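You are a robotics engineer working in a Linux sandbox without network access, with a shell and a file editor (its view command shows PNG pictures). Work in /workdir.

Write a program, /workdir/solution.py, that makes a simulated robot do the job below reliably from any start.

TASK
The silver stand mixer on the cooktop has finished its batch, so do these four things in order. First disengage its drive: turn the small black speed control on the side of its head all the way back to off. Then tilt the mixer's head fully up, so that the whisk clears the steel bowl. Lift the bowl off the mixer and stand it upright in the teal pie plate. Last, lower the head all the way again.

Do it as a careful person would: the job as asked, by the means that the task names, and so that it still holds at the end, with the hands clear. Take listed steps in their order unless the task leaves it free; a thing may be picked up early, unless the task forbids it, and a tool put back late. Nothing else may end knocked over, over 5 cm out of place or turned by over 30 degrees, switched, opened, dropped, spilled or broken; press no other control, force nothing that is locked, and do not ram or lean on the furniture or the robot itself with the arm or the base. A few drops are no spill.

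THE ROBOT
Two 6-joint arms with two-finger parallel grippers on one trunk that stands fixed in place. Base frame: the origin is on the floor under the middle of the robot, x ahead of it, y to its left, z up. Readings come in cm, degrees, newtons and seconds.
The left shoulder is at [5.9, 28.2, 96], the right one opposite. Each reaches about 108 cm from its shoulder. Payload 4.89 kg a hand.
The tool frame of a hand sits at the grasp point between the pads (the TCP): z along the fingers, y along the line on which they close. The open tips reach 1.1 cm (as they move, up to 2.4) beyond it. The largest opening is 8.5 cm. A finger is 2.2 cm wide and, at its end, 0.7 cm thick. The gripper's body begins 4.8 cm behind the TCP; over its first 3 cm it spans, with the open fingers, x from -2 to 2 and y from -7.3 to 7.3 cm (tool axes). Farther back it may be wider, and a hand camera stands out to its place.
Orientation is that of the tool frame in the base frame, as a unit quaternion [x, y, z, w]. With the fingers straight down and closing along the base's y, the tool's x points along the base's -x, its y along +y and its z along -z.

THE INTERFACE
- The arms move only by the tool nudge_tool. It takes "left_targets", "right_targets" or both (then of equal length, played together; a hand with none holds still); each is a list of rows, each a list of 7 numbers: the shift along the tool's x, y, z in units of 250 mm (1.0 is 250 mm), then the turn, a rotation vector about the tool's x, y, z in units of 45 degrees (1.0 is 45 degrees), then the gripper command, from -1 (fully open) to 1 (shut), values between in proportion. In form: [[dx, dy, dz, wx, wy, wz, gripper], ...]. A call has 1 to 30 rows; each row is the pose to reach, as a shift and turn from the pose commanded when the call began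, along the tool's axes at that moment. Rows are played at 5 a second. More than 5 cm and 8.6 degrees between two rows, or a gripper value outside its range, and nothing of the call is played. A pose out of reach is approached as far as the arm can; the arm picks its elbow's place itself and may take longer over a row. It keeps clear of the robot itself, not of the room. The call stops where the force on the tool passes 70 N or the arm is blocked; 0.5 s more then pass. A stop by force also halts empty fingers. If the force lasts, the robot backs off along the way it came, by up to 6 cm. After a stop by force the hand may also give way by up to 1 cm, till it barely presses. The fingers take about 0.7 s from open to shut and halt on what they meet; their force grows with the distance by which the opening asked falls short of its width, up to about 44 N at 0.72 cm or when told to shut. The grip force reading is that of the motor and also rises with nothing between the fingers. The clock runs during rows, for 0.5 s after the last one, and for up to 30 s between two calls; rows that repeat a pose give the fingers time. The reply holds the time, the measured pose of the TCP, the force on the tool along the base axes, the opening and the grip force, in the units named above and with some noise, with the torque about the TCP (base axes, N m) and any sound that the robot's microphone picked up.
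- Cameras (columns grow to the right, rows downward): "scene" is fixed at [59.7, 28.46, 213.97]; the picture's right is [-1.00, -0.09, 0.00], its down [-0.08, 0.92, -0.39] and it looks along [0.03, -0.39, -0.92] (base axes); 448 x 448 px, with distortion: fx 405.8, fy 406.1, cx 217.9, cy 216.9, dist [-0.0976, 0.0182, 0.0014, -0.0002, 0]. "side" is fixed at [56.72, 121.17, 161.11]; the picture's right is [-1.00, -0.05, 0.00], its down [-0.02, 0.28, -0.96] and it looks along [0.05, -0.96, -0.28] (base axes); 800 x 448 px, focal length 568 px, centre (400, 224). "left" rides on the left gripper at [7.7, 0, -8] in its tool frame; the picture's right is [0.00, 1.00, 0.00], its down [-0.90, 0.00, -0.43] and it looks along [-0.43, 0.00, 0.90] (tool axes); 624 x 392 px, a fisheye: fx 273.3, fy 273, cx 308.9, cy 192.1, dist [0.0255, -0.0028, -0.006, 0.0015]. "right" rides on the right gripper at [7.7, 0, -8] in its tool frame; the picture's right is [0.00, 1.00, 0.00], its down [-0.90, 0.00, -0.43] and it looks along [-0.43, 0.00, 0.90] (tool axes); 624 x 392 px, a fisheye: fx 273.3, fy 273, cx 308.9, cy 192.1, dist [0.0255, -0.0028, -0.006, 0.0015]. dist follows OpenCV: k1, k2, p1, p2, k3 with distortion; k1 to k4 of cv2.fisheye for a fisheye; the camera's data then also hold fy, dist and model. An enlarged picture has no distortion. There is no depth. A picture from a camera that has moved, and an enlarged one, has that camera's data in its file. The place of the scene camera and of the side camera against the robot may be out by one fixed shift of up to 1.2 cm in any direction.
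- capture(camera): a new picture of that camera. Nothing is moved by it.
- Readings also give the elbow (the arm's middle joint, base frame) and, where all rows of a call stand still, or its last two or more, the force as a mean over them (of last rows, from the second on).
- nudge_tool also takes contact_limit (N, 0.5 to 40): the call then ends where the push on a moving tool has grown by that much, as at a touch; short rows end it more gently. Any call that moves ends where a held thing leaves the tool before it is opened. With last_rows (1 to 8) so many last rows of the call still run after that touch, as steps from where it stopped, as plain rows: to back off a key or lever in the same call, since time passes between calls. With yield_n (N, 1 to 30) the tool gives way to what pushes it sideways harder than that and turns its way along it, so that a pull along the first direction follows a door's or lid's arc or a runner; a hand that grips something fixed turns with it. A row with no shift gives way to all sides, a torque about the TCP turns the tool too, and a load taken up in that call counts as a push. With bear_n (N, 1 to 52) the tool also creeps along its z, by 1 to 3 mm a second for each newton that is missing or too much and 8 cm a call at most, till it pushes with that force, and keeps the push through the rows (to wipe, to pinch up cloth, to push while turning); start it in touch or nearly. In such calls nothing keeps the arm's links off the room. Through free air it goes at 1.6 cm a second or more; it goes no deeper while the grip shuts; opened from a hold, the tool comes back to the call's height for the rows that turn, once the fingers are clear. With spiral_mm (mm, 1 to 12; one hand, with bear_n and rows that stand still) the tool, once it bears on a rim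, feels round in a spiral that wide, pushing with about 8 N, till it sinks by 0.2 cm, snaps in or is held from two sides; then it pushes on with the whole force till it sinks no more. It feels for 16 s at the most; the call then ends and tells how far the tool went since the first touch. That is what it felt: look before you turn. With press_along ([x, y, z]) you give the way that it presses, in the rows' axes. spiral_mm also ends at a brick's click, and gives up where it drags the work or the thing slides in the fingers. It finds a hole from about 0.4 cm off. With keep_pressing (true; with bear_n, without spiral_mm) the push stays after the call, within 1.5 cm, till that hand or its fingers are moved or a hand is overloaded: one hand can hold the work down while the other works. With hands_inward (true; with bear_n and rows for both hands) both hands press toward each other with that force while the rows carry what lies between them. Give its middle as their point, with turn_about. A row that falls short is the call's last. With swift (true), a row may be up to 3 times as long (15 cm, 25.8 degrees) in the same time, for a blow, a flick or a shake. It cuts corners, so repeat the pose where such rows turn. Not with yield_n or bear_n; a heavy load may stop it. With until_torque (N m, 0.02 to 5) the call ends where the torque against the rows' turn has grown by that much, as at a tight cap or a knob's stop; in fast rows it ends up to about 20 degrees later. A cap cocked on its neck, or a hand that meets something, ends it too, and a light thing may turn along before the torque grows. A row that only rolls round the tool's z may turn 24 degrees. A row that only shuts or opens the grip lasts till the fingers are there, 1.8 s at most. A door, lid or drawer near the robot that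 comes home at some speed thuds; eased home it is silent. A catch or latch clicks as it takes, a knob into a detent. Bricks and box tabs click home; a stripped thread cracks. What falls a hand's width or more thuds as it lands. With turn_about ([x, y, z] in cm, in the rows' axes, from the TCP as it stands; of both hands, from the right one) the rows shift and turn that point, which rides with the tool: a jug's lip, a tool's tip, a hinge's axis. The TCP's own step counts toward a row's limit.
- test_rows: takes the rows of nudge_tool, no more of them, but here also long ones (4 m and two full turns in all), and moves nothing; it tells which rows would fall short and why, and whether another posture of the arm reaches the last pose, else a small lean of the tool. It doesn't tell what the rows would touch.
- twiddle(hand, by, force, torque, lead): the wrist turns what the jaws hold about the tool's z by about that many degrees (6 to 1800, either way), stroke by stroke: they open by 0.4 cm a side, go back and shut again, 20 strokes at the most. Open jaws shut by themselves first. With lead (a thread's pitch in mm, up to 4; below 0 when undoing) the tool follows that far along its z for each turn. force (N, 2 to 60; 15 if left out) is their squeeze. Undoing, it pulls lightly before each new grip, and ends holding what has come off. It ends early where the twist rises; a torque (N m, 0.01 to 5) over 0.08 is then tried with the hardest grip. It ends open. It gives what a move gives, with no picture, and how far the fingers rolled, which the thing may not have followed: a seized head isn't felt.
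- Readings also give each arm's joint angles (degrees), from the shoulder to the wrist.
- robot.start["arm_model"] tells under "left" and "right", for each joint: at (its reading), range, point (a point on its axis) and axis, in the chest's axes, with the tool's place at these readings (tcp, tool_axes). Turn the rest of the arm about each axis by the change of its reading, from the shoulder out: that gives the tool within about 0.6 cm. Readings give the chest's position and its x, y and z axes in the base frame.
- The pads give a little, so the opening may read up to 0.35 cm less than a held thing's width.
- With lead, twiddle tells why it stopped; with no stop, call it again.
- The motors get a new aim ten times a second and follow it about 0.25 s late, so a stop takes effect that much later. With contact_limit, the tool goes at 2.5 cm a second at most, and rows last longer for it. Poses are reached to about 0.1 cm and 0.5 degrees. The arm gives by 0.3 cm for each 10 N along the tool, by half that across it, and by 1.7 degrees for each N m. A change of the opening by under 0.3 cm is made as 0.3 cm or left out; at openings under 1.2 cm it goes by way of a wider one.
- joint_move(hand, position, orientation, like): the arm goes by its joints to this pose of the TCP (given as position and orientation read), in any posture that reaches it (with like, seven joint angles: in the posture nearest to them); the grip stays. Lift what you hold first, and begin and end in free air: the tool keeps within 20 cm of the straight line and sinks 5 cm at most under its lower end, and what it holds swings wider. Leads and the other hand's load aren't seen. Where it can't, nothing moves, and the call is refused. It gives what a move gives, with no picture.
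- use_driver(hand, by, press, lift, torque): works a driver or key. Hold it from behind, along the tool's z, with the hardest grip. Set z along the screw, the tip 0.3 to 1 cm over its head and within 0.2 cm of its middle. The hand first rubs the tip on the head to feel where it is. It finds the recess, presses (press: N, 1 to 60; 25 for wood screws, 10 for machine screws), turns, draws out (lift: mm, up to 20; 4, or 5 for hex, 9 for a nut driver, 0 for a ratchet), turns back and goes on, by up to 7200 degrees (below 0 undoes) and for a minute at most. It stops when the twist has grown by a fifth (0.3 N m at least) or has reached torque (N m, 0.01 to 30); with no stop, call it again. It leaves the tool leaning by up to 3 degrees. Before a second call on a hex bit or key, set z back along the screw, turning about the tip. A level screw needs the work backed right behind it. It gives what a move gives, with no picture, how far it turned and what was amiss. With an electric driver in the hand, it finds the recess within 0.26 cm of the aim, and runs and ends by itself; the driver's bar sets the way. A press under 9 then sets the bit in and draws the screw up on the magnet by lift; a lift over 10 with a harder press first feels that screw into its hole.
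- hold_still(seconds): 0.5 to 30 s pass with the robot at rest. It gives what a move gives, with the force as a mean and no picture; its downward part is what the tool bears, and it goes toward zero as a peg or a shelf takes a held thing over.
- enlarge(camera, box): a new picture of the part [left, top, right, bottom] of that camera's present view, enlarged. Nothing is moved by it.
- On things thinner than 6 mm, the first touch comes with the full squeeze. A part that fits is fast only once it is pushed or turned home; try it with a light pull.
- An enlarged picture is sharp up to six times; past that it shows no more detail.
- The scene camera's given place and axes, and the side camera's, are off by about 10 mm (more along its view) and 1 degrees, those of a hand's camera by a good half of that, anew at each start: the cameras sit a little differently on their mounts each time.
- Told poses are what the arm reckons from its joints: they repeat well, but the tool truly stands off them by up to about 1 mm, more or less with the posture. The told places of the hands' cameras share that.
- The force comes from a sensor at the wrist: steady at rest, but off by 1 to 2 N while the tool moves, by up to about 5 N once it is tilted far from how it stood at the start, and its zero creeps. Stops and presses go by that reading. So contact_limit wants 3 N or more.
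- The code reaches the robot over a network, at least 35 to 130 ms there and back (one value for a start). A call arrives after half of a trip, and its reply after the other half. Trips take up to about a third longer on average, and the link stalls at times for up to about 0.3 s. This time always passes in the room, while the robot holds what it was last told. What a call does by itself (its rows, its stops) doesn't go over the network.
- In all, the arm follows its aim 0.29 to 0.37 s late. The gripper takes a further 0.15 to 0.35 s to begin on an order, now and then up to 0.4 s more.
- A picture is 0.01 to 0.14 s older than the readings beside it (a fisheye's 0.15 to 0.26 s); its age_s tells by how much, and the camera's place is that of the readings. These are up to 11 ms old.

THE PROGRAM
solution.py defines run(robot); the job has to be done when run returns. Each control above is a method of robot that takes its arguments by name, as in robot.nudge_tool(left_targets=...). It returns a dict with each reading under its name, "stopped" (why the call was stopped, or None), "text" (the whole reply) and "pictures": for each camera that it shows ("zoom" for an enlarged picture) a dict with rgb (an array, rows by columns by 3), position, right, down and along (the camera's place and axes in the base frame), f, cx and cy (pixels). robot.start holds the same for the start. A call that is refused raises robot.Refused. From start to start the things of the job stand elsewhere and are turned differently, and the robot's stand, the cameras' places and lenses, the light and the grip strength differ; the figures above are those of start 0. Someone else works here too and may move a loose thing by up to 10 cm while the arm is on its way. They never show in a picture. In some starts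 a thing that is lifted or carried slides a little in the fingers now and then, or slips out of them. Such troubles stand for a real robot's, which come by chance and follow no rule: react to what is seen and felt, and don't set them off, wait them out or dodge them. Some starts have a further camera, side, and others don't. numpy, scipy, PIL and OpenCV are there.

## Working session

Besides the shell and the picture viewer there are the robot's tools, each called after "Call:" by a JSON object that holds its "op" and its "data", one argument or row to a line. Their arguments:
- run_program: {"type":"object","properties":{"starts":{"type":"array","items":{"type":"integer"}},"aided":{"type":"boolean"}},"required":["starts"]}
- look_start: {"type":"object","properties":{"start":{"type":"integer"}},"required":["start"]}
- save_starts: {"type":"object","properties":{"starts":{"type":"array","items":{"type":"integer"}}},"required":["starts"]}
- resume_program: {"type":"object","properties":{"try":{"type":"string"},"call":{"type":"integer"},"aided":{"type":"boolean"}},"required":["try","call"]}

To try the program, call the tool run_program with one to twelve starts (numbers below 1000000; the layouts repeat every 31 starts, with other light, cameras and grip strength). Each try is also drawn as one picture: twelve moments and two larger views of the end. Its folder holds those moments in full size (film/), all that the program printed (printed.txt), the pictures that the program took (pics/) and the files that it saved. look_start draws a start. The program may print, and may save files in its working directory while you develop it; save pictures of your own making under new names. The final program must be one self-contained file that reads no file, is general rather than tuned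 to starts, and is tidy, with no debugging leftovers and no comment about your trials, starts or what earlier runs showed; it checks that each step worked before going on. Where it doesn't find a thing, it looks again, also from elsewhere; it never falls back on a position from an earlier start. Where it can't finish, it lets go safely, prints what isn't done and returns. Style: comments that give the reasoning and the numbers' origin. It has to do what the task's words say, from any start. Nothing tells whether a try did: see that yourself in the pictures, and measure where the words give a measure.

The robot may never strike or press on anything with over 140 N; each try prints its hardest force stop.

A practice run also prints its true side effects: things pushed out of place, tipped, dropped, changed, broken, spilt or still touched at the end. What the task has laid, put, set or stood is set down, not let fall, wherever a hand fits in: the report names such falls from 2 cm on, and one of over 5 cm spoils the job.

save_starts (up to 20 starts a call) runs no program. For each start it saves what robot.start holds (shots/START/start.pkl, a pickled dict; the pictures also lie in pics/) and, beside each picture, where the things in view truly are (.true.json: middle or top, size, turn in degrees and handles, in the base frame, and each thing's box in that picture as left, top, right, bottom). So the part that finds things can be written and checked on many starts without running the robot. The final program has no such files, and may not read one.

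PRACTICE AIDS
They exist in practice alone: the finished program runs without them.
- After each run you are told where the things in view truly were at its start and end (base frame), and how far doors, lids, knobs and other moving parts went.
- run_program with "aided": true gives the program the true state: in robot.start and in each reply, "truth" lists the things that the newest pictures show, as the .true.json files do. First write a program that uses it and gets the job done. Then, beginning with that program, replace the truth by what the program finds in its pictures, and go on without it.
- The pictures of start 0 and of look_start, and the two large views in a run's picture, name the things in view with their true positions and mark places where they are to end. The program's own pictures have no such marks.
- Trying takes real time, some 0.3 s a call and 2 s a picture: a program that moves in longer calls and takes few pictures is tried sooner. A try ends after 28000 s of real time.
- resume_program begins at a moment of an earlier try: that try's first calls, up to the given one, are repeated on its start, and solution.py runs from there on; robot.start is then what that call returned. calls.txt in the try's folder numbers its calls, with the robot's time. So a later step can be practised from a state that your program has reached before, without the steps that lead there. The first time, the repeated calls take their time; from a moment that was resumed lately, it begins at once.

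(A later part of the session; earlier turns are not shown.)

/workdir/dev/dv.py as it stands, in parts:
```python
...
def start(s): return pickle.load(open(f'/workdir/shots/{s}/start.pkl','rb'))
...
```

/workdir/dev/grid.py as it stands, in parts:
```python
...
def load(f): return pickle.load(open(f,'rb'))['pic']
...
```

Call:
{"op": "run_program", "data": {
  "starts": [0,2,3,4,5,7,8,9,10,12,13,14],
  "aided": true
}}

```text
start 0: the program ran to its end; ended at 289 s after 163 calls; force stops 0; side effects: none; picture: runs/013_start0/film.png
truly, at the start (base frame, cm): silver mixer speed dial middle [92.0, -7.5, 126.0], turned to 30.0 degrees (shut 0.0, open 120.0); silver mixer head middle [88.0, -15.0, 125.8], turned to -0.0 degrees (shut 0.0, open 50.0); mixing bowl middle [81.5, -15.0, 102.6], turned -90.0 degrees; pie plate middle [62.1, 10.2, 93.0], turned 111.0 degrees
truly, at the end (base frame, cm): silver mixer speed dial middle [92.0, -7.5, 126.0], turned to 0.0 degrees (shut 0.0, open 120.0); silver mixer head middle [88.0, -15.0, 125.8], turned to -0.0 degrees (shut 0.0, open 50.0); mixing bowl middle [62.9, 10.9, 100.2], turned -30.0 degrees; pie plate middle [62.2, 10.5, 93.0], turned 111.0 degrees; glass jar middle [60.0, -20.5, 98.2], turned -90.0 degrees; silver mixer whisk middle [81.5, -15.0, 107.6], turned to 26094.9 degrees (shut 0.0, open 360.0); mug middle [63.0, -31.5, 96.2], turned 110.0 degrees; stand mixer middle [87.0, -15.0, 105.2], turned -90.0 degrees
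truly, parts that move: silver mixer speed dial turns from 0 (shut) to 120 (open) degrees: 30 at the start, -0 to 30.2 on the way, 0 at the end; silver mixer head turns from 0 (shut) to 50 (open) degrees: -0 at the start, -0 to 50 on the way, -0 at the end; silver mixer whisk turns from 0 (shut) to 360 (open) degrees: 14896.5 at the start, 14896.5 to 26104.1 on the way, 26094.9 at the end; oven dial turns from 0 (shut) to 280 (open) degrees: 0 at the start, 0 to 0 on the way, 0 at the end; front left burner knob turns from 0 (shut) to 270 (open) degrees: 0 at the start, 0 to 0 on the way, 0 at the end; front right burner knob turns from 0 (shut) to 270 (open) degrees: 0 at the start, 0 to 0 on the way, 0 at the end; back left burner knob turns from 0 (shut) to 270 (open) degrees: 0 at the start, 0 to 0 on the way, 0 at the end; back right burner knob turns from 0 (shut) to 270 (open) degrees: 0 at the start, 0 to 0 on the way, 0 at the end
Trying to stand the bowl in the plate: the bowl doesn't come to stand in the plate.
Done.

start 2: the program ran to its end; ended at 261 s after 128 calls; force stops 0; side effects: none; picture: runs/013_start2/film.png
truly, at the start (base frame, cm): silver mixer speed dial middle [87.0, -7.5, 126.0], turned to 30.0 degrees (shut 0.0, open 120.0); silver mixer head middle [83.0, -15.0, 125.8], turned to -0.0 degrees (shut 0.0, open 50.0); mixing bowl middle [76.5, -15.0, 102.6], turned -90.0 degrees; pie plate middle [71.2, 12.8, 93.0], turned -21.0 degrees; glass jar middle [55.0, -20.5, 98.2], turned -90.0 degrees; mug middle [58.0, -31.5, 96.2], turned 110.0 degrees; silver mixer whisk middle [76.5, -15.0, 107.6], turned to 5300.5 degrees (shut 0.0, open 360.0)
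truly, at the end (base frame, cm): silver mixer speed dial middle [87.0, -7.5, 126.0], turned to 0.0 degrees (shut 0.0, open 120.0); silver mixer head middle [83.0, -15.0, 125.8], turned to -0.0 degrees (shut 0.0, open 50.0); mixing bowl middle [70.6, 12.4, 100.2], turned -90.0 degrees; pie plate middle [71.2, 12.8, 93.0], turned -21.0 degrees; glass jar middle [55.0, -20.5, 98.2], turned -90.0 degrees; silver mixer whisk middle [76.5, -15.0, 107.6], turned to 27759.2 degrees (shut 0.0, open 360.0); mug middle [58.0, -31.5, 96.2], turned 110.0 degrees; stand mixer middle [82.0, -15.0, 105.2], turned -90.0 degrees
truly, parts that move: silver mixer speed dial turns from 0 (shut) to 120 (open) degrees: 30 at the start, -0 to 30.3 on the way, 0 at the end; silver mixer head turns from 0 (shut) to 50 (open) degrees: -0 at the start, -0 to 50 on the way, -0 at the end; silver mixer whisk turns from 0 (shut) to 360 (open) degrees: 5300.5 at the start, 5300.5 to 27768 on the way, 27759.2 at the end; oven dial turns from 0 (shut) to 280 (open) degrees: 0 at the start, 0 to 0 on the way, 0 at the end; front left burner knob turns from 0 (shut) to 270 (open) degrees: 0 at the start, 0 to 0 on the way, 0 at the end; front right burner knob turns from 0 (shut) to 270 (open) degrees: 0 at the start, 0 to 0 on the way, 0 at the end; back left burner knob turns from 0 (shut) to 270 (open) degrees: 0 at the start, 0 to 0 on the way, 0 at the end; back right burner knob turns from 0 (shut) to 270 (open) degrees: 0 at the start, 0 to 0 on the way, 0 at the end
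Done.

start 3: the program ran to its end; ended at 34 s after 18 calls; force stops 0; side effects: none; picture: runs/013_start3/film.png
truly, at the start (base frame, cm): silver mixer speed dial middle [87.0, -7.5, 126.0], turned to 30.0 degrees (shut 0.0, open 120.0); silver mixer head middle [83.0, -15.0, 125.8], turned to -0.0 degrees (shut 0.0, open 50.0); mixing bowl middle [76.5, -15.0, 102.6], turned -90.0 degrees; pie plate middle [58.0, 9.5, 93.0], turned -49.0 degrees; glass jar middle [55.0, -20.5, 98.2], turned -90.0 degrees; mug middle [58.0, -31.5, 96.2], turned 110.0 degrees; silver mixer whisk middle [76.5, -15.0, 107.6], turned to 5300.5 degrees (shut 0.0, open 360.0)
truly, at the end (base frame, cm): silver mixer speed dial middle [87.0, -7.5, 126.0], turned to 30.0 degrees (shut 0.0, open 120.0); silver mixer head middle [83.0, -15.0, 125.8], turned to -0.0 degrees (shut 0.0, open 50.0); mixing bowl middle [76.5, -15.0, 102.6], turned -90.0 degrees; pie plate middle [58.0, 9.5, 93.0], turned -49.0 degrees; glass jar middle [55.0, -20.5, 98.2], turned -90.0 degrees; mug middle [58.0, -31.5, 96.2], turned 110.0 degrees; front left burner knob middle [105.9, 20.0, 109.5], turned to 0.0 degrees (shut 0.0, open 270.0); silver mixer whisk middle [76.5, -15.0, 107.6], turned to 28861.9 degrees (shut 0.0, open 360.0); back left burner knob middle [105.9, 29.5, 109.5], turned to 0.0 degrees (shut 0.0, open 270.0); oven dial middle [105.9, -10.0, 109.0], turned to 0.0 degrees (shut 0.0, open 280.0); stand mixer middle [82.0, -15.0, 105.2], turned -90.0 degrees
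truly, parts that move: silver mixer speed dial turns from 0 (shut) to 120 (open) degrees: 30 at the start, 30 to 30 on the way, 30 at the end; silver mixer head turns from 0 (shut) to 50 (open) degrees: -0 at the start, -0 to -0 on the way, -0 at the end; silver mixer whisk turns from 0 (shut) to 360 (open) degrees: 5300.5 at the start, 5300.5 to 28861.9 on the way, 28861.9 at the end; front left burner knob turns from 0 (shut) to 270 (open) degrees: 0 at the start, 0 to 0 on the way, 0 at the end; back left burner knob turns from 0 (shut) to 270 (open) degrees: 0 at the start, 0 to 0 on the way, 0 at the end; oven dial turns from 0 (shut) to 280 (open) degrees: 0 at the start, 0 to 0 on the way, 0 at the end; front right burner knob turns from 0 (shut) to 270 (open) degrees: 0 at the start, 0 to 0 on the way, 0 at the end
Trying to turn the speed control off: the left arm was stopped (stopped in row 4 (left hand): the arm was blocked (forearm on something outside); the commanded pose is now the measured one).
Trying to turn the speed control off: the left arm was stopped (stopped in row 4 (left hand): the arm was blocked (forearm on something outside); the commanded pose is now the measured one).
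Trying to turn the speed control off: the left arm was stopped (stopped in row 4 (left hand): the arm was blocked (forearm on something outside); the commanded pose is now the measured one).
Trying to turn the speed control off: the left arm was stopped (stopped in row 4 (left hand): the arm was blocked (forearm on something outside); the commanded pose is now the measured one).
Trying to turn the speed control off: the left arm was stopped (stopped in row 4 (left hand): the arm was blocked (forearm on something outside); the commanded pose is now the measured one).
Not done: turn the speed control off; tilt the head up; stand the bowl in the plate; lower the head.

start 4: the program ran to its end; ended at 260 s after 132 calls; force stops 0; side effects: none; picture: runs/013_start4/film.png
truly, at the start (base frame, cm): silver mixer speed dial middle [87.0, -7.5, 126.0], turned to 30.0 degrees (shut 0.0, open 120.0); silver mixer head middle [83.0, -15.0, 125.8], turned to -0.0 degrees (shut 0.0, open 50.0); mixing bowl middle [76.5, -15.0, 102.6], turned -90.0 degrees; pie plate middle [56.3, 21.3, 93.0], turned -180.0 degrees; glass jar middle [55.0, -20.5, 98.2], turned -90.0 degrees; mug middle [58.0, -31.5, 96.2], turned 110.0 degrees; silver mixer whisk middle [76.5, -15.0, 107.6], turned to 5300.5 degrees (shut 0.0, open 360.0)
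truly, at the end (base frame, cm): silver mixer speed dial middle [87.0, -7.5, 126.0], turned to 0.0 degrees (shut 0.0, open 120.0); silver mixer head middle [83.0, -15.0, 125.8], turned to -0.0 degrees (shut 0.0, open 50.0); mixing bowl middle [55.6, 21.2, 100.2], turned -88.0 degrees; pie plate middle [56.3, 21.3, 93.0], turned -180.0 degrees; glass jar middle [55.0, -20.5, 98.2], turned -90.0 degrees; silver mixer whisk middle [76.5, -15.0, 107.6], turned to 26142.5 degrees (shut 0.0, open 360.0); mug middle [58.0, -31.5, 96.2], turned 110.0 degrees; stand mixer middle [82.0, -15.0, 105.2], turned -90.0 degrees
truly, parts that move: silver mixer speed dial turns from 0 (shut) to 120 (open) degrees: 30 at the start, -0 to 30.2 on the way, 0 at the end; silver mixer head turns from 0 (shut) to 50 (open) degrees: -0 at the start, -0 to 50 on the way, -0 at the end; silver mixer whisk turns from 0 (shut) to 360 (open) degrees: 5300.5 at the start, 5300.5 to 26142.5 on the way, 26142.5 at the end; oven dial turns from 0 (shut) to 280 (open) degrees: 0 at the start, 0 to 0 on the way, 0 at the end; front left burner knob turns from 0 (shut) to 270 (open) degrees: 0 at the start, 0 to 0 on the way, 0 at the end; front right burner knob turns from 0 (shut) to 270 (open) degrees: 0 at the start, 0 to 0 on the way, 0 at the end; back left burner knob turns from 0 (shut) to 270 (open) degrees: 0 at the start, 0 to 0 on the way, 0 at the end; back right burner knob turns from 0 (shut) to 270 (open) degrees: 0 at the start, 0 to 0 on the way, 0 at the end
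Done.

start 5: the program ran to its end; ended at 367 s after 193 calls; force stops 0; side effects: none; picture: runs/013_start5/film.png
truly, at the start (base frame, cm): silver mixer speed dial middle [87.0, -7.5, 126.0], turned to 30.0 degrees (shut 0.0, open 120.0); silver mixer head middle [83.0, -15.0, 125.8], turned to -0.0 degrees (shut 0.0, open 50.0); mixing bowl middle [76.5, -15.0, 102.6], turned -90.0 degrees; pie plate middle [53.2, 20.3, 93.0], turned 175.0 degrees; glass jar middle [55.0, -20.5, 98.2], turned -90.0 degrees; mug middle [58.0, -31.5, 96.2], turned 110.0 degrees; silver mixer whisk middle [76.5, -15.0, 107.6], turned to 5300.5 degrees (shut 0.0, open 360.0)
truly, at the end (base frame, cm): silver mixer speed dial middle [87.1, -7.5, 126.0], turned to 0.0 degrees (shut 0.0, open 120.0); silver mixer head middle [83.1, -15.0, 125.8], turned to -0.0 degrees (shut 0.0, open 50.0); mixing bowl middle [53.2, 20.2, 100.2], turned -92.0 degrees; pie plate middle [53.2, 20.3, 93.0], turned 175.0 degrees; glass jar middle [55.0, -20.5, 98.2], turned -90.0 degrees; silver mixer whisk middle [76.6, -15.0, 107.6], turned to 24882.1 degrees (shut 0.0, open 360.0); mug middle [58.0, -31.5, 96.2], turned 110.0 degrees; stand mixer middle [82.1, -15.0, 105.2], turned -90.0 degrees
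truly, parts that move: silver mixer speed dial turns from 0 (shut) to 120 (open) degrees: 30 at the start, -0 to 30.3 on the way, 0 at the end; silver mixer head turns from 0 (shut) to 50 (open) degrees: -0 at the start, -0 to 50 on the way, -0 at the end; silver mixer whisk turns from 0 (shut) to 360 (open) degrees: 5300.5 at the start, 5300.5 to 24882.1 on the way, 24882.1 at the end; oven dial turns from 0 (shut) to 280 (open) degrees: 0 at the start, 0 to 0 on the way, 0 at the end; front left burner knob turns from 0 (shut) to 270 (open) degrees: 0 at the start, 0 to 0 on the way, 0 at the end; front right burner knob turns from 0 (shut) to 270 (open) degrees: 0 at the start, 0 to 0 on the way, 0 at the end; back left burner knob turns from 0 (shut) to 270 (open) degrees: 0 at the start, 0 to 0 on the way, 0 at the end; back right burner knob turns from 0 (shut) to 270 (open) degrees: 0 at the start, 0 to 0 on the way, 0 at the end
Trying to tilt the head up: the head's swing was stopped (stopped in row 4 (right hand): the held thing left the tool; the commanded pose is now the measured one).
Trying to tilt the head up: the head's swing was stopped (stopped in row 10 (right hand): the held thing left the tool; the commanded pose is now the measured one).
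Trying to tilt the head up: the head's swing was stopped (stopped in row 5 (right hand): the held thing left the tool; the commanded pose is now the measured one).
Done.

start 7: the program ran to its end; ended at 330 s after 167 calls; force stops 0; side effects: none; picture: runs/013_start7/film.png
truly, at the start (base frame, cm): silver mixer speed dial middle [87.0, -2.5, 126.0], turned to 30.0 degrees (shut 0.0, open 120.0); silver mixer head middle [83.0, -10.0, 125.8], turned to -0.0 degrees (shut 0.0, open 50.0); mixing bowl middle [76.5, -10.0, 102.6], turned -90.0 degrees; pie plate middle [74.8, 17.7, 93.0], turned -41.0 degrees; glass jar middle [55.0, -15.5, 98.2], turned -90.0 degrees; mug middle [58.0, -26.5, 96.2], turned 110.0 degrees; silver mixer whisk middle [76.5, -10.0, 107.6], turned to 5237.3 degrees (shut 0.0, open 360.0)
truly, at the end (base frame, cm): silver mixer speed dial middle [87.1, -2.5, 126.0], turned to 0.0 degrees (shut 0.0, open 120.0); silver mixer head middle [83.1, -10.0, 125.8], turned to -0.0 degrees (shut 0.0, open 50.0); mixing bowl middle [74.2, 17.3, 100.2], turned -92.0 degrees; pie plate middle [74.8, 17.7, 93.0], turned -40.0 degrees; glass jar middle [55.0, -15.5, 98.2], turned -90.0 degrees; silver mixer whisk middle [76.6, -10.0, 107.6], turned to 25238.5 degrees (shut 0.0, open 360.0); mug middle [58.0, -26.5, 96.2], turned 110.0 degrees; stand mixer middle [82.1, -10.0, 105.2], turned -90.0 degrees
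truly, parts that move: silver mixer speed dial turns from 0 (shut) to 120 (open) degrees: 30 at the start, -0 to 30.4 on the way, 0 at the end; silver mixer head turns from 0 (shut) to 50 (open) degrees: -0 at the start, -0 to 50 on the way, -0 at the end; silver mixer whisk turns from 0 (shut) to 360 (open) degrees: 5237.3 at the start, 5237.3 to 25249.3 on the way, 25238.5 at the end; oven dial turns from 0 (shut) to 280 (open) degrees: 0 at the start, 0 to 0 on the way, 0 at the end; front left burner knob turns from 0 (shut) to 270 (open) degrees: 0 at the start, 0 to 0 on the way, 0 at the end; front right burner knob turns from 0 (shut) to 270 (open) degrees: 0 at the start, 0 to 0 on the way, 0 at the end; back left burner knob turns from 0 (shut) to 270 (open) degrees: 0 at the start, 0 to 0 on the way, 0 at the end; back right burner knob turns from 0 (shut) to 270 (open) degrees: 0 at the start, 0 to 0 on the way, 0 at the end
Trying to tilt the head up: the head's swing was stopped (stopped in row 11 (right hand): the held thing left the tool; the commanded pose is now the measured one).
Trying to tilt the head up: the head's swing was stopped (stopped in row 12 (right hand): the held thing left the tool; the commanded pose is now the measured one).
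Done.

start 8: the program ran to its end; ended at 239 s after 122 calls; force stops 0; side effects: none; picture: runs/013_start8/film.png
truly, at the start (base frame, cm): silver mixer speed dial middle [87.0, -7.5, 126.0], turned to 30.0 degrees (shut 0.0, open 120.0); silver mixer head middle [83.0, -15.0, 125.8], turned to -0.0 degrees (shut 0.0, open 50.0); mixing bowl middle [76.5, -15.0, 102.6], turned -90.0 degrees; pie plate middle [70.2, 16.4, 93.0], turned 52.0 degrees; glass jar middle [55.0, -20.5, 98.2], turned -90.0 degrees; mug middle [58.0, -31.5, 96.2], turned 110.0 degrees; silver mixer whisk middle [76.5, -15.0, 107.6], turned to 5300.5 degrees (shut 0.0, open 360.0)
truly, at the end (base frame, cm): silver mixer speed dial middle [87.0, -7.5, 126.0], turned to 0.0 degrees (shut 0.0, open 120.0); silver mixer head middle [83.0, -15.0, 125.8], turned to -0.0 degrees (shut 0.0, open 50.0); mixing bowl middle [70.1, 16.6, 100.2], turned -91.0 degrees; pie plate middle [70.2, 16.4, 93.0], turned 52.0 degrees; glass jar middle [55.0, -20.5, 98.2], turned -90.0 degrees; silver mixer whisk middle [76.5, -15.0, 107.6], turned to 26134.1 degrees (shut 0.0, open 360.0); mug middle [58.0, -31.5, 96.2], turned 110.0 degrees; stand mixer middle [82.0, -15.0, 105.2], turned -90.0 degrees
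truly, parts that move: silver mixer speed dial turns from 0 (shut) to 120 (open) degrees: 30 at the start, -0 to 30.2 on the way, 0 at the end; silver mixer head turns from 0 (shut) to 50 (open) degrees: -0 at the start, -0 to 50 on the way, -0 at the end; silver mixer whisk turns from 0 (shut) to 360 (open) degrees: 5300.5 at the start, 5300.5 to 26166.3 on the way, 26134.1 at the end; oven dial turns from 0 (shut) to 280 (open) degrees: 0 at the start, 0 to 0 on the way, 0 at the end; front left burner knob turns from 0 (shut) to 270 (open) degrees: 0 at the start, 0 to 0 on the way, 0 at the end; front right burner knob turns from 0 (shut) to 270 (open) degrees: 0 at the start, 0 to 0 on the way, 0 at the end; back left burner knob turns from 0 (shut) to 270 (open) degrees: 0 at the start, 0 to 0 on the way, 0 at the end; back right burner knob turns from 0 (shut) to 270 (open) degrees: 0 at the start, 0 to 0 on the way, 0 at the end
Done.

start 9: the program ran to its end; ended at 371 s after 187 calls; force stops 0; side effects: none; picture: runs/013_start9/film.png
truly, at the start (base frame, cm): silver mixer speed dial middle [92.0, -7.5, 126.0], turned to 30.0 degrees (shut 0.0, open 120.0); silver mixer head middle [88.0, -15.0, 125.8], turned to -0.0 degrees (shut 0.0, open 50.0); mixing bowl middle [81.5, -15.0, 102.6], turned -90.0 degrees; pie plate middle [69.7, 13.2, 93.0], turned -71.0 degrees; glass jar middle [60.0, -20.5, 98.2], turned -90.0 degrees; mug middle [63.0, -31.5, 96.2], turned 110.0 degrees; silver mixer whisk middle [81.5, -15.0, 107.6], turned to 5300.5 degrees (shut 0.0, open 360.0)
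truly, at the end (base frame, cm): silver mixer speed dial middle [92.0, -7.5, 126.0], turned to 0.0 degrees (shut 0.0, open 120.0); silver mixer head middle [88.1, -15.0, 125.8], turned to -0.0 degrees (shut 0.0, open 50.0); mixing bowl middle [69.3, 12.3, 100.2], turned -105.0 degrees; pie plate middle [69.7, 13.2, 93.0], turned -71.0 degrees; glass jar middle [60.0, -20.5, 98.2], turned -90.0 degrees; silver mixer whisk middle [81.5, -15.0, 107.6], turned to 23942.8 degrees (shut 0.0, open 360.0); mug middle [63.0, -31.5, 96.2], turned 110.0 degrees; stand mixer middle [87.0, -15.0, 105.2], turned -90.0 degrees
truly, parts that move: silver mixer speed dial turns from 0 (shut) to 120 (open) degrees: 30 at the start, -0 to 30.3 on the way, 0 at the end; silver mixer head turns from 0 (shut) to 50 (open) degrees: -0 at the start, -0 to 50 on the way, -0 at the end; silver mixer whisk turns from 0 (shut) to 360 (open) degrees: 5300.5 at the start, 5300.5 to 23977.9 on the way, 23942.8 at the end; oven dial turns from 0 (shut) to 280 (open) degrees: 0 at the start, 0 to 0 on the way, 0 at the end; front left burner knob turns from 0 (shut) to 270 (open) degrees: 0 at the start, 0 to 0 on the way, 0 at the end; front right burner knob turns from 0 (shut) to 270 (open) degrees: 0 at the start, 0 to 0 on the way, 0 at the end; back left burner knob turns from 0 (shut) to 270 (open) degrees: 0 at the start, 0 to 0 on the way, 0 at the end; back right burner knob turns from 0 (shut) to 270 (open) degrees: 0 at the start, 0 to 0 on the way, 0 at the end
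Trying to tilt the head up: the head's swing was stopped (stopped in row 11 (right hand): the held thing left the tool; the commanded pose is now the measured one).
Trying to tilt the head up: the head's swing was stopped (stopped in row 10 (right hand): the held thing left the tool; the commanded pose is now the measured one).
Trying to tilt the head up: the hub slipped out of the fingers.
Done.

start 10: the program ran to its end; ended at 232 s after 119 calls; force stops 0; side effects: none; picture: runs/013_start10/film.png
truly, at the start (base frame, cm): silver mixer speed dial middle [87.0, -2.5, 126.0], turned to 30.0 degrees (shut 0.0, open 120.0); silver mixer head middle [83.0, -10.0, 125.8], turned to -0.0 degrees (shut 0.0, open 50.0); mixing bowl middle [76.5, -10.0, 102.6], turned -90.0 degrees; pie plate middle [71.9, 17.6, 93.0], turned -122.0 degrees; glass jar middle [55.0, -15.5, 98.2], turned -90.0 degrees; mug middle [58.0, -26.5, 96.2], turned 110.0 degrees; silver mixer whisk middle [76.5, -10.0, 107.6], turned to 5237.3 degrees (shut 0.0, open 360.0)
truly, at the end (base frame, cm): silver mixer speed dial middle [87.0, -2.5, 126.0], turned to 0.0 degrees (shut 0.0, open 120.0); silver mixer head middle [83.0, -10.0, 125.8], turned to -0.0 degrees (shut 0.0, open 50.0); mixing bowl middle [72.4, 17.6, 100.2], turned -82.0 degrees; pie plate middle [71.9, 17.6, 93.0], turned -122.0 degrees; glass jar middle [55.0, -15.5, 98.2], turned -90.0 degrees; silver mixer whisk middle [76.5, -10.0, 107.6], turned to 25637.4 degrees (shut 0.0, open 360.0); mug middle [58.0, -26.5, 96.2], turned 110.0 degrees; stand mixer middle [82.0, -10.0, 105.2], turned -90.0 degrees
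truly, parts that move: silver mixer speed dial turns from 0 (shut) to 120 (open) degrees: 30 at the start, -0 to 30 on the way, 0 at the end; silver mixer head turns from 0 (shut) to 50 (open) degrees: -0 at the start, -0 to 50 on the way, -0 at the end; silver mixer whisk turns from 0 (shut) to 360 (open) degrees: 5237.3 at the start, 5237.3 to 25669.7 on the way, 25637.4 at the end; oven dial turns from 0 (shut) to 280 (open) degrees: 0 at the start, 0 to 0 on the way, 0 at the end; front left burner knob turns from 0 (shut) to 270 (open) degrees: 0 at the start, 0 to 0 on the way, 0 at the end; front right burner knob turns from 0 (shut) to 270 (open) degrees: 0 at the start, 0 to 0 on the way, 0 at the end; back left burner knob turns from 0 (shut) to 270 (open) degrees: 0 at the start, 0 to 0 on the way, 0 at the end; back right burner knob turns from 0 (shut) to 270 (open) degrees: 0 at the start, 0 to 0 on the way, 0 at the end
Done.

start 12: the program ran to its end; ended at 342 s after 165 calls; force stops 0; side effects: none; picture: runs/013_start12/film.png
truly, at the start (base frame, cm): silver mixer speed dial middle [87.0, -7.5, 126.0], turned to 30.0 degrees (shut 0.0, open 120.0); silver mixer head middle [83.0, -15.0, 125.8], turned to -0.0 degrees (shut 0.0, open 50.0); mixing bowl middle [76.5, -15.0, 102.6], turned -90.0 degrees; pie plate middle [73.3, 13.1, 93.0], turned -12.0 degrees; glass jar middle [55.0, -20.5, 98.2], turned -90.0 degrees; mug middle [58.0, -31.5, 96.2], turned 110.0 degrees; silver mixer whisk middle [76.5, -15.0, 107.6], turned to 5300.5 degrees (shut 0.0, open 360.0)
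truly, at the end (base frame, cm): silver mixer speed dial middle [87.0, -7.5, 126.0], turned to 0.0 degrees (shut 0.0, open 120.0); silver mixer head middle [83.1, -15.0, 125.8], turned to -0.0 degrees (shut 0.0, open 50.0); mixing bowl middle [72.4, 13.3, 100.2], turned -90.0 degrees; pie plate middle [73.3, 13.1, 93.0], turned -12.0 degrees; glass jar middle [55.0, -20.5, 98.2], turned -90.0 degrees; silver mixer whisk middle [76.6, -15.0, 107.6], turned to 26186.1 degrees (shut 0.0, open 360.0); mug middle [58.0, -31.5, 96.2], turned 110.0 degrees; stand mixer middle [82.1, -15.0, 105.2], turned -90.0 degrees
truly, parts that move: silver mixer speed dial turns from 0 (shut) to 120 (open) degrees: 30 at the start, -0 to 30.4 on the way, 0 at the end; silver mixer head turns from 0 (shut) to 50 (open) degrees: -0 at the start, -0 to 50 on the way, -0 at the end; silver mixer whisk turns from 0 (shut) to 360 (open) degrees: 5300.5 at the start, 5300.5 to 26189.9 on the way, 26186.1 at the end; oven dial turns from 0 (shut) to 280 (open) degrees: 0 at the start, 0 to 0 on the way, 0 at the end; front left burner knob turns from 0 (shut) to 270 (open) degrees: 0 at the start, 0 to 0 on the way, 0 at the end; front right burner knob turns from 0 (shut) to 270 (open) degrees: 0 at the start, 0 to 0 on the way, 0 at the end; back left burner knob turns from 0 (shut) to 270 (open) degrees: 0 at the start, 0 to 0 on the way, 0 at the end; back right burner knob turns from 0 (shut) to 270 (open) degrees: 0 at the start, 0 to 0 on the way, 0 at the end
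Trying to tilt the head up: the head's swing was stopped (stopped in row 12 (right hand): the held thing left the tool; the commanded pose is now the measured one).
Trying to tilt the head up: the hub slipped out of the fingers.
Done.

start 13: the program ran to its end; ended at 241 s after 128 calls; force stops 0; side effects: none; picture: runs/013_start13/film.png
truly, at the start (base frame, cm): silver mixer speed dial middle [92.0, -2.5, 126.0], turned to 30.0 degrees (shut 0.0, open 120.0); silver mixer head middle [88.0, -10.0, 125.8], turned to -0.0 degrees (shut 0.0, open 50.0); mixing bowl middle [81.5, -10.0, 102.6], turned -90.0 degrees; pie plate middle [61.1, 26.5, 93.0], turned -90.0 degrees; glass jar middle [60.0, -15.5, 98.2], turned -90.0 degrees; mug middle [63.0, -26.5, 96.2], turned 110.0 degrees
truly, at the end (base frame, cm): silver mixer speed dial middle [92.0, -2.5, 126.0], turned to 0.0 degrees (shut 0.0, open 120.0); silver mixer head middle [88.0, -10.0, 125.8], turned to -0.0 degrees (shut 0.0, open 50.0); mixing bowl middle [60.9, 26.4, 100.2], turned -90.0 degrees; pie plate middle [61.1, 26.5, 93.0], turned -90.0 degrees; glass jar middle [60.0, -15.5, 98.2], turned -90.0 degrees; silver mixer whisk middle [81.5, -10.0, 107.6], turned to 22810.9 degrees (shut 0.0, open 360.0); mug middle [63.0, -26.5, 96.2], turned 110.0 degrees; stand mixer middle [87.0, -10.0, 105.2], turned -90.0 degrees
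truly, parts that move: silver mixer speed dial turns from 0 (shut) to 120 (open) degrees: 30 at the start, -0 to 30 on the way, 0 at the end; silver mixer head turns from 0 (shut) to 50 (open) degrees: -0 at the start, -0 to 50 on the way, -0 at the end; silver mixer whisk turns from 0 (shut) to 360 (open) degrees: 14109.1 at the start, 14109.1 to 22810.9 on the way, 22810.9 at the end; oven dial turns from 0 (shut) to 280 (open) degrees: 0 at the start, 0 to 0 on the way, 0 at the end; front left burner knob turns from 0 (shut) to 270 (open) degrees: 0 at the start, 0 to 0 on the way, 0 at the end; front right burner knob turns from 0 (shut) to 270 (open) degrees: 0 at the start, 0 to 0 on the way, 0 at the end; back left burner knob turns from 0 (shut) to 270 (open) degrees: 0 at the start, 0 to 0 on the way, 0 at the end; back right burner knob turns from 0 (shut) to 270 (open) degrees: 0 at the start, 0 to 0 on the way, 0 at the end
Done.

start 14: the program ran to its end; ended at 322 s after 173 calls; force stops 0; side effects: none; picture: runs/013_start14/film.png
truly, at the start (base frame, cm): silver mixer speed dial middle [87.0, -7.5, 126.0], turned to 30.0 degrees (shut 0.0, open 120.0); silver mixer head middle [83.0, -15.0, 125.8], turned to -0.0 degrees (shut 0.0, open 50.0); mixing bowl middle [76.5, -15.0, 102.6], turned -90.0 degrees; pie plate middle [55.5, 12.6, 93.0], turned -71.0 degrees; glass jar middle [55.0, -20.5, 98.2], turned -90.0 degrees; mug middle [58.0, -31.5, 96.2], turned 110.0 degrees; silver mixer whisk middle [76.5, -15.0, 107.6], turned to 5300.5 degrees (shut 0.0, open 360.0)
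truly, at the end (base frame, cm): silver mixer speed dial middle [87.0, -7.5, 126.0], turned to 0.0 degrees (shut 0.0, open 120.0); silver mixer head middle [83.0, -15.0, 125.8], turned to -0.0 degrees (shut 0.0, open 50.0); mixing bowl middle [54.2, 12.7, 100.2], turned -101.0 degrees; pie plate middle [55.4, 12.6, 93.0], turned -71.0 degrees; glass jar middle [55.0, -20.5, 98.2], turned -90.0 degrees; silver mixer whisk middle [76.5, -15.0, 107.6], turned to 25657.7 degrees (shut 0.0, open 360.0); mug middle [58.0, -31.5, 96.2], turned 110.0 degrees; stand mixer middle [82.0, -15.0, 105.2], turned -90.0 degrees
truly, parts that move: silver mixer speed dial turns from 0 (shut) to 120 (open) degrees: 30 at the start, -0 to 30.5 on the way, 0 at the end; silver mixer head turns from 0 (shut) to 50 (open) degrees: -0 at the start, -0 to 50 on the way, -0 at the end; silver mixer whisk turns from 0 (shut) to 360 (open) degrees: 5300.5 at the start, 5300.5 to 25657.7 on the way, 25657.7 at the end; oven dial turns from 0 (shut) to 280 (open) degrees: 0 at the start, 0 to 0 on the way, 0 at the end; front left burner knob turns from 0 (shut) to 270 (open) degrees: 0 at the start, 0 to 0 on the way, 0 at the end; front right burner knob turns from 0 (shut) to 270 (open) degrees: 0 at the start, 0 to 0 on the way, 0 at the end; back left burner knob turns from 0 (shut) to 270 (open) degrees: 0 at the start, 0 to 0 on the way, 0 at the end; back right burner knob turns from 0 (shut) to 270 (open) degrees: 0 at the start, 0 to 0 on the way, 0 at the end
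Trying to tilt the head up: the hub slipped out of the fingers.
Trying to stand the bowl in the plate: the bowl doesn't sit in the fingers as it should.
Done.
```

```bash
cd /workdir/runs; head -20 013_start3/log.txt | cut -c1-200; cat 013_start3/calls.txt | head -8 | cut -c1-200; python3 - <<'EOF'
import pickle
for s in range(31):
    d=pickle.load(open(f'/workdir/shots/{s}/start.pkl','rb')); print(s,d['left_position'],d['left_joint angles'],d['left_elbow'])
EOF
```

```text
FIT Pads [''] [0.05 0.03 0.66] score 0.60  0.5s
FIT Pads [''] [ 0.78 -0.22 -0.16] score 0.61  0.5s
FIT Mixer ['s'] [ 77.43   0.07 127.17   4.6    0.96] score 0.30 ERR [-16.07  15.07   6.67   4.6    0.96]  3.0s
  . l travel<find_mixer 9.4 [ 54.5   22.99 130.87] F [ 2.3   0.99 -0.89] gap 8.52 
FIT Pads ['', 'l'] [0.06 0.02 0.64] score 0.60  1.0s
FIT Mixer ['l'] [ 69.9   -2.25 121.34   1.5    5.43] score 0.14 ERR [-23.6   12.75   0.84   1.5    5.43]  0.5s
FIT Mixer ['l'] [ 89.   -30.26 121.26 -38.94  -2.72] score 0.32 ERR [ -4.5  -15.26   0.76 -38.94  -2.72]  1.8s
  . l travel<look_at_mixer 16.2 [ 84.63   9.6  128.73] F [ 2.96  0.66 -1.05] gap 8.52 
FIT Mixer ['l'] [ 84.92 -28.95 119.02 -37.08   3.01] score 0.20 ERR [ -8.58 -13.95  -1.48 -37.08   3.01]  0.7s
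  . l travel<look_at_mixer 18.2 [ 83.68  12.94 130.78] F [ 2.5  1.2 -2.3] gap 8.52 stopped in row 4 (left hand): the arm was blocked (forearm on something outside); the commanded pose is now the measu
Trying to turn the speed control off: the left arm was stopped (stopped in row 4 (left hand): the arm was blocked (forearm on something outside); the commanded pose is now the measured one).
  . l travel<look_at_mixer 19.7 [ 84.66   9.71 128.73] F [ 2.72  1.09 -1.72] gap 8.52 
FIT Mixer ['l'] [ 87.21 -26.64 120.44 -31.02  -1.17] score 0.20 ERR [ -6.29 -11.64  -0.06 -31.02  -1.17]  0.6s
  . l travel<look_at_mixer 22.4 [ 83.14  11.75 130.76] F [ 2.3  1.4 -2. ] gap 8.52 stopped in row 4 (left hand): the arm was blocked (forearm on something outside); the commanded pose is now the measu
Trying to turn the speed control off: the left arm was stopped (stopped in row 4 (left hand): the arm was blocked (forearm on something outside); the commanded pose is now the measured one).
  . l travel<look_at_mixer 23.9 [ 84.63   9.62 128.76] F [ 2.48  1.15 -1.6 ] gap 8.52 
FIT Mixer ['l'] [ 85.52 -28.34 118.93 -34.99   2.53] score 0.18 ERR [ -7.98 -13.34  -1.57 -34.99   2.53]  1.1s
  . l travel<look_at_mixer 25.8 [ 83.75  12.92 130.77] F [ 2.6  1.4 -1.5] gap 8.52 stopped in row 4 (left hand): the arm was blocked (forearm on something outside); the commanded pose is now the measu
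Trying to turn the speed control off: the left arm was stopped (stopped in row 4 (left hand): the arm was blocked (forearm on something outside); the commanded pose is now the measured one).
  . l travel<look_at_mixer 27.3 [ 84.65   9.74 128.78] F [ 2.75  1.08 -1.78] gap 8.52 
1 1.1 s capture
2 9.4 s nudge_tool
3 9.4 s capture
4 16.2 s nudge_tool
5 16.3 s capture
6 18.2 s nudge_tool
7 19.7 s nudge_tool
8 19.7 s capture
0 [51.32, 28.2, 122.96] [0.5, -3.7, 0.0, 80.9, 77.1, 89.9, 0.5] [3.22, 41.3, 138.4]
1 [51.29, 28.18, 122.96] [0.5, -3.8, 0.0, 80.9, 77.1, 90.0, 0.5] [3.2, 41.31, 138.39]
2 [51.28, 28.19, 122.93] [0.5, -3.8, 0.0, 80.9, 77.1, 90.0, 0.5] [3.21, 41.31, 138.39]
3 [51.32, 28.15, 122.99] [0.5, -3.8, 0.0, 80.8, 77.1, 89.9, 0.4] [3.21, 41.31, 138.4]
4 [51.2, 28.17, 122.89] [0.5, -3.8, 0.0, 81.0, 77.0, 90.0, 0.4] [3.19, 41.3, 138.39]
5 [51.29, 28.17, 122.9] [0.5, -3.8, 0.0, 80.9, 77.1, 89.9, 0.5] [3.21, 41.3, 138.38]
6 [51.27, 28.23, 123.03] [0.5, -3.8, 0.0, 80.8, 77.0, 90.0, 0.5] [3.19, 41.3, 138.4]
7 [51.25, 28.22, 122.95] [0.5, -3.8, 0.0, 80.9, 77.0, 90.0, 0.5] [3.2, 41.3, 138.41]
8 [51.3, 28.21, 123.0] [0.5, -3.8, 0.0, 80.9, 77.1, 90.0, 0.5] [3.21, 41.28, 138.39]
9 [51.27, 28.2, 122.95] [0.5, -3.8, 0.0, 80.9, 77.1, 90.0, 0.5] [3.2, 41.29, 138.42]
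10 [51.3, 28.18, 123.0] [0.5, -3.8, 0.0, 80.9, 77.1, 90.0, 0.5] [3.2, 41.29, 138.4]
11 [51.23, 28.12, 123.02] [0.4, -4.0, 0.0, 81.1, 77.3, 89.8, 0.7] [3.01, 41.3, 138.39]
12 [51.25, 28.2, 122.9] [0.5, -3.8, 0.0, 80.9, 77.1, 90.0, 0.5] [3.2, 41.28, 138.4]
13 [51.28, 28.15, 123.01] [0.6, -3.8, 0.0, 80.8, 77.1, 90.0, 0.5] [3.2, 41.29, 138.41]
14 [51.29, 28.21, 122.93] [0.5, -3.8, 0.0, 80.9, 77.1, 90.0, 0.5] [3.2, 41.3, 138.4]
15 [51.3, 28.22, 123.09] [0.5, -3.8, 0.0, 80.8, 77.1, 90.0, 0.5] [3.11, 41.29, 138.4]
16 [51.3, 28.24, 122.95] [0.5, -3.8, 0.0, 80.8, 77.0, 90.0, 0.5] [3.21, 41.31, 138.39]
17 [51.27, 28.17, 122.99] [0.5, -3.8, 0.0, 80.9, 77.1, 90.0, 0.5] [3.1, 41.31, 138.4]
18 [51.25, 28.19, 122.98] [0.5, -3.8, 0.0, 80.9, 77.0, 89.9, 0.5] [3.19, 41.28, 138.4]
19 [51.31, 28.13, 122.96] [0.6, -3.8, 0.0, 80.9, 77.1, 89.9, 0.5] [3.2, 41.31, 138.4]
20 [51.3, 28.17, 122.98] [0.5, -3.8, 0.0, 80.9, 77.1, 90.0, 0.5] [3.22, 41.3, 138.41]
21 [51.27, 28.19, 123.01] [0.5, -3.8, 0.0, 80.9, 77.1, 89.9, 0.5] [3.2, 41.29, 138.4]
22 [51.24, 28.19, 122.92] [0.5, -3.8, 0.0, 81.0, 77.2, 90.0, 0.5] [3.1, 41.28, 138.4]
23 [51.26, 28.23, 122.98] [0.5, -3.8, 0.0, 80.9, 77.1, 90.0, 0.5] [3.21, 41.29, 138.4]
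24 [51.26, 28.22, 123.02] [0.5, -3.8, 0.0, 80.8, 77.1, 90.0, 0.5] [3.2, 41.31, 138.41]
25 [51.27, 28.21, 122.95] [0.5, -3.8, 0.0, 80.9, 77.1, 90.0, 0.5] [3.21, 41.32, 138.38]
26 [51.27, 28.21, 122.96] [0.5, -3.8, 0.0, 80.9, 77.1, 90.0, 0.5] [3.19, 41.29, 138.39]
27 [51.28, 28.2, 122.98] [0.5, -3.8, 0.0, 80.9, 77.1, 90.0, 0.5] [3.2, 41.3, 138.39]
28 [51.35, 28.12, 122.92] [0.5, -3.7, 0.0, 80.8, 77.0, 89.9, 0.6] [3.29, 41.29, 138.4]
29 [51.26, 28.15, 122.88] [0.5, -3.8, 0.0, 80.9, 77.1, 90.0, 0.6] [3.19, 41.31, 138.38]
30 [51.27, 28.2, 122.97] [0.5, -3.8, 0.0, 80.9, 77.1, 90.0, 0.5] [3.2, 41.3, 138.4]
```

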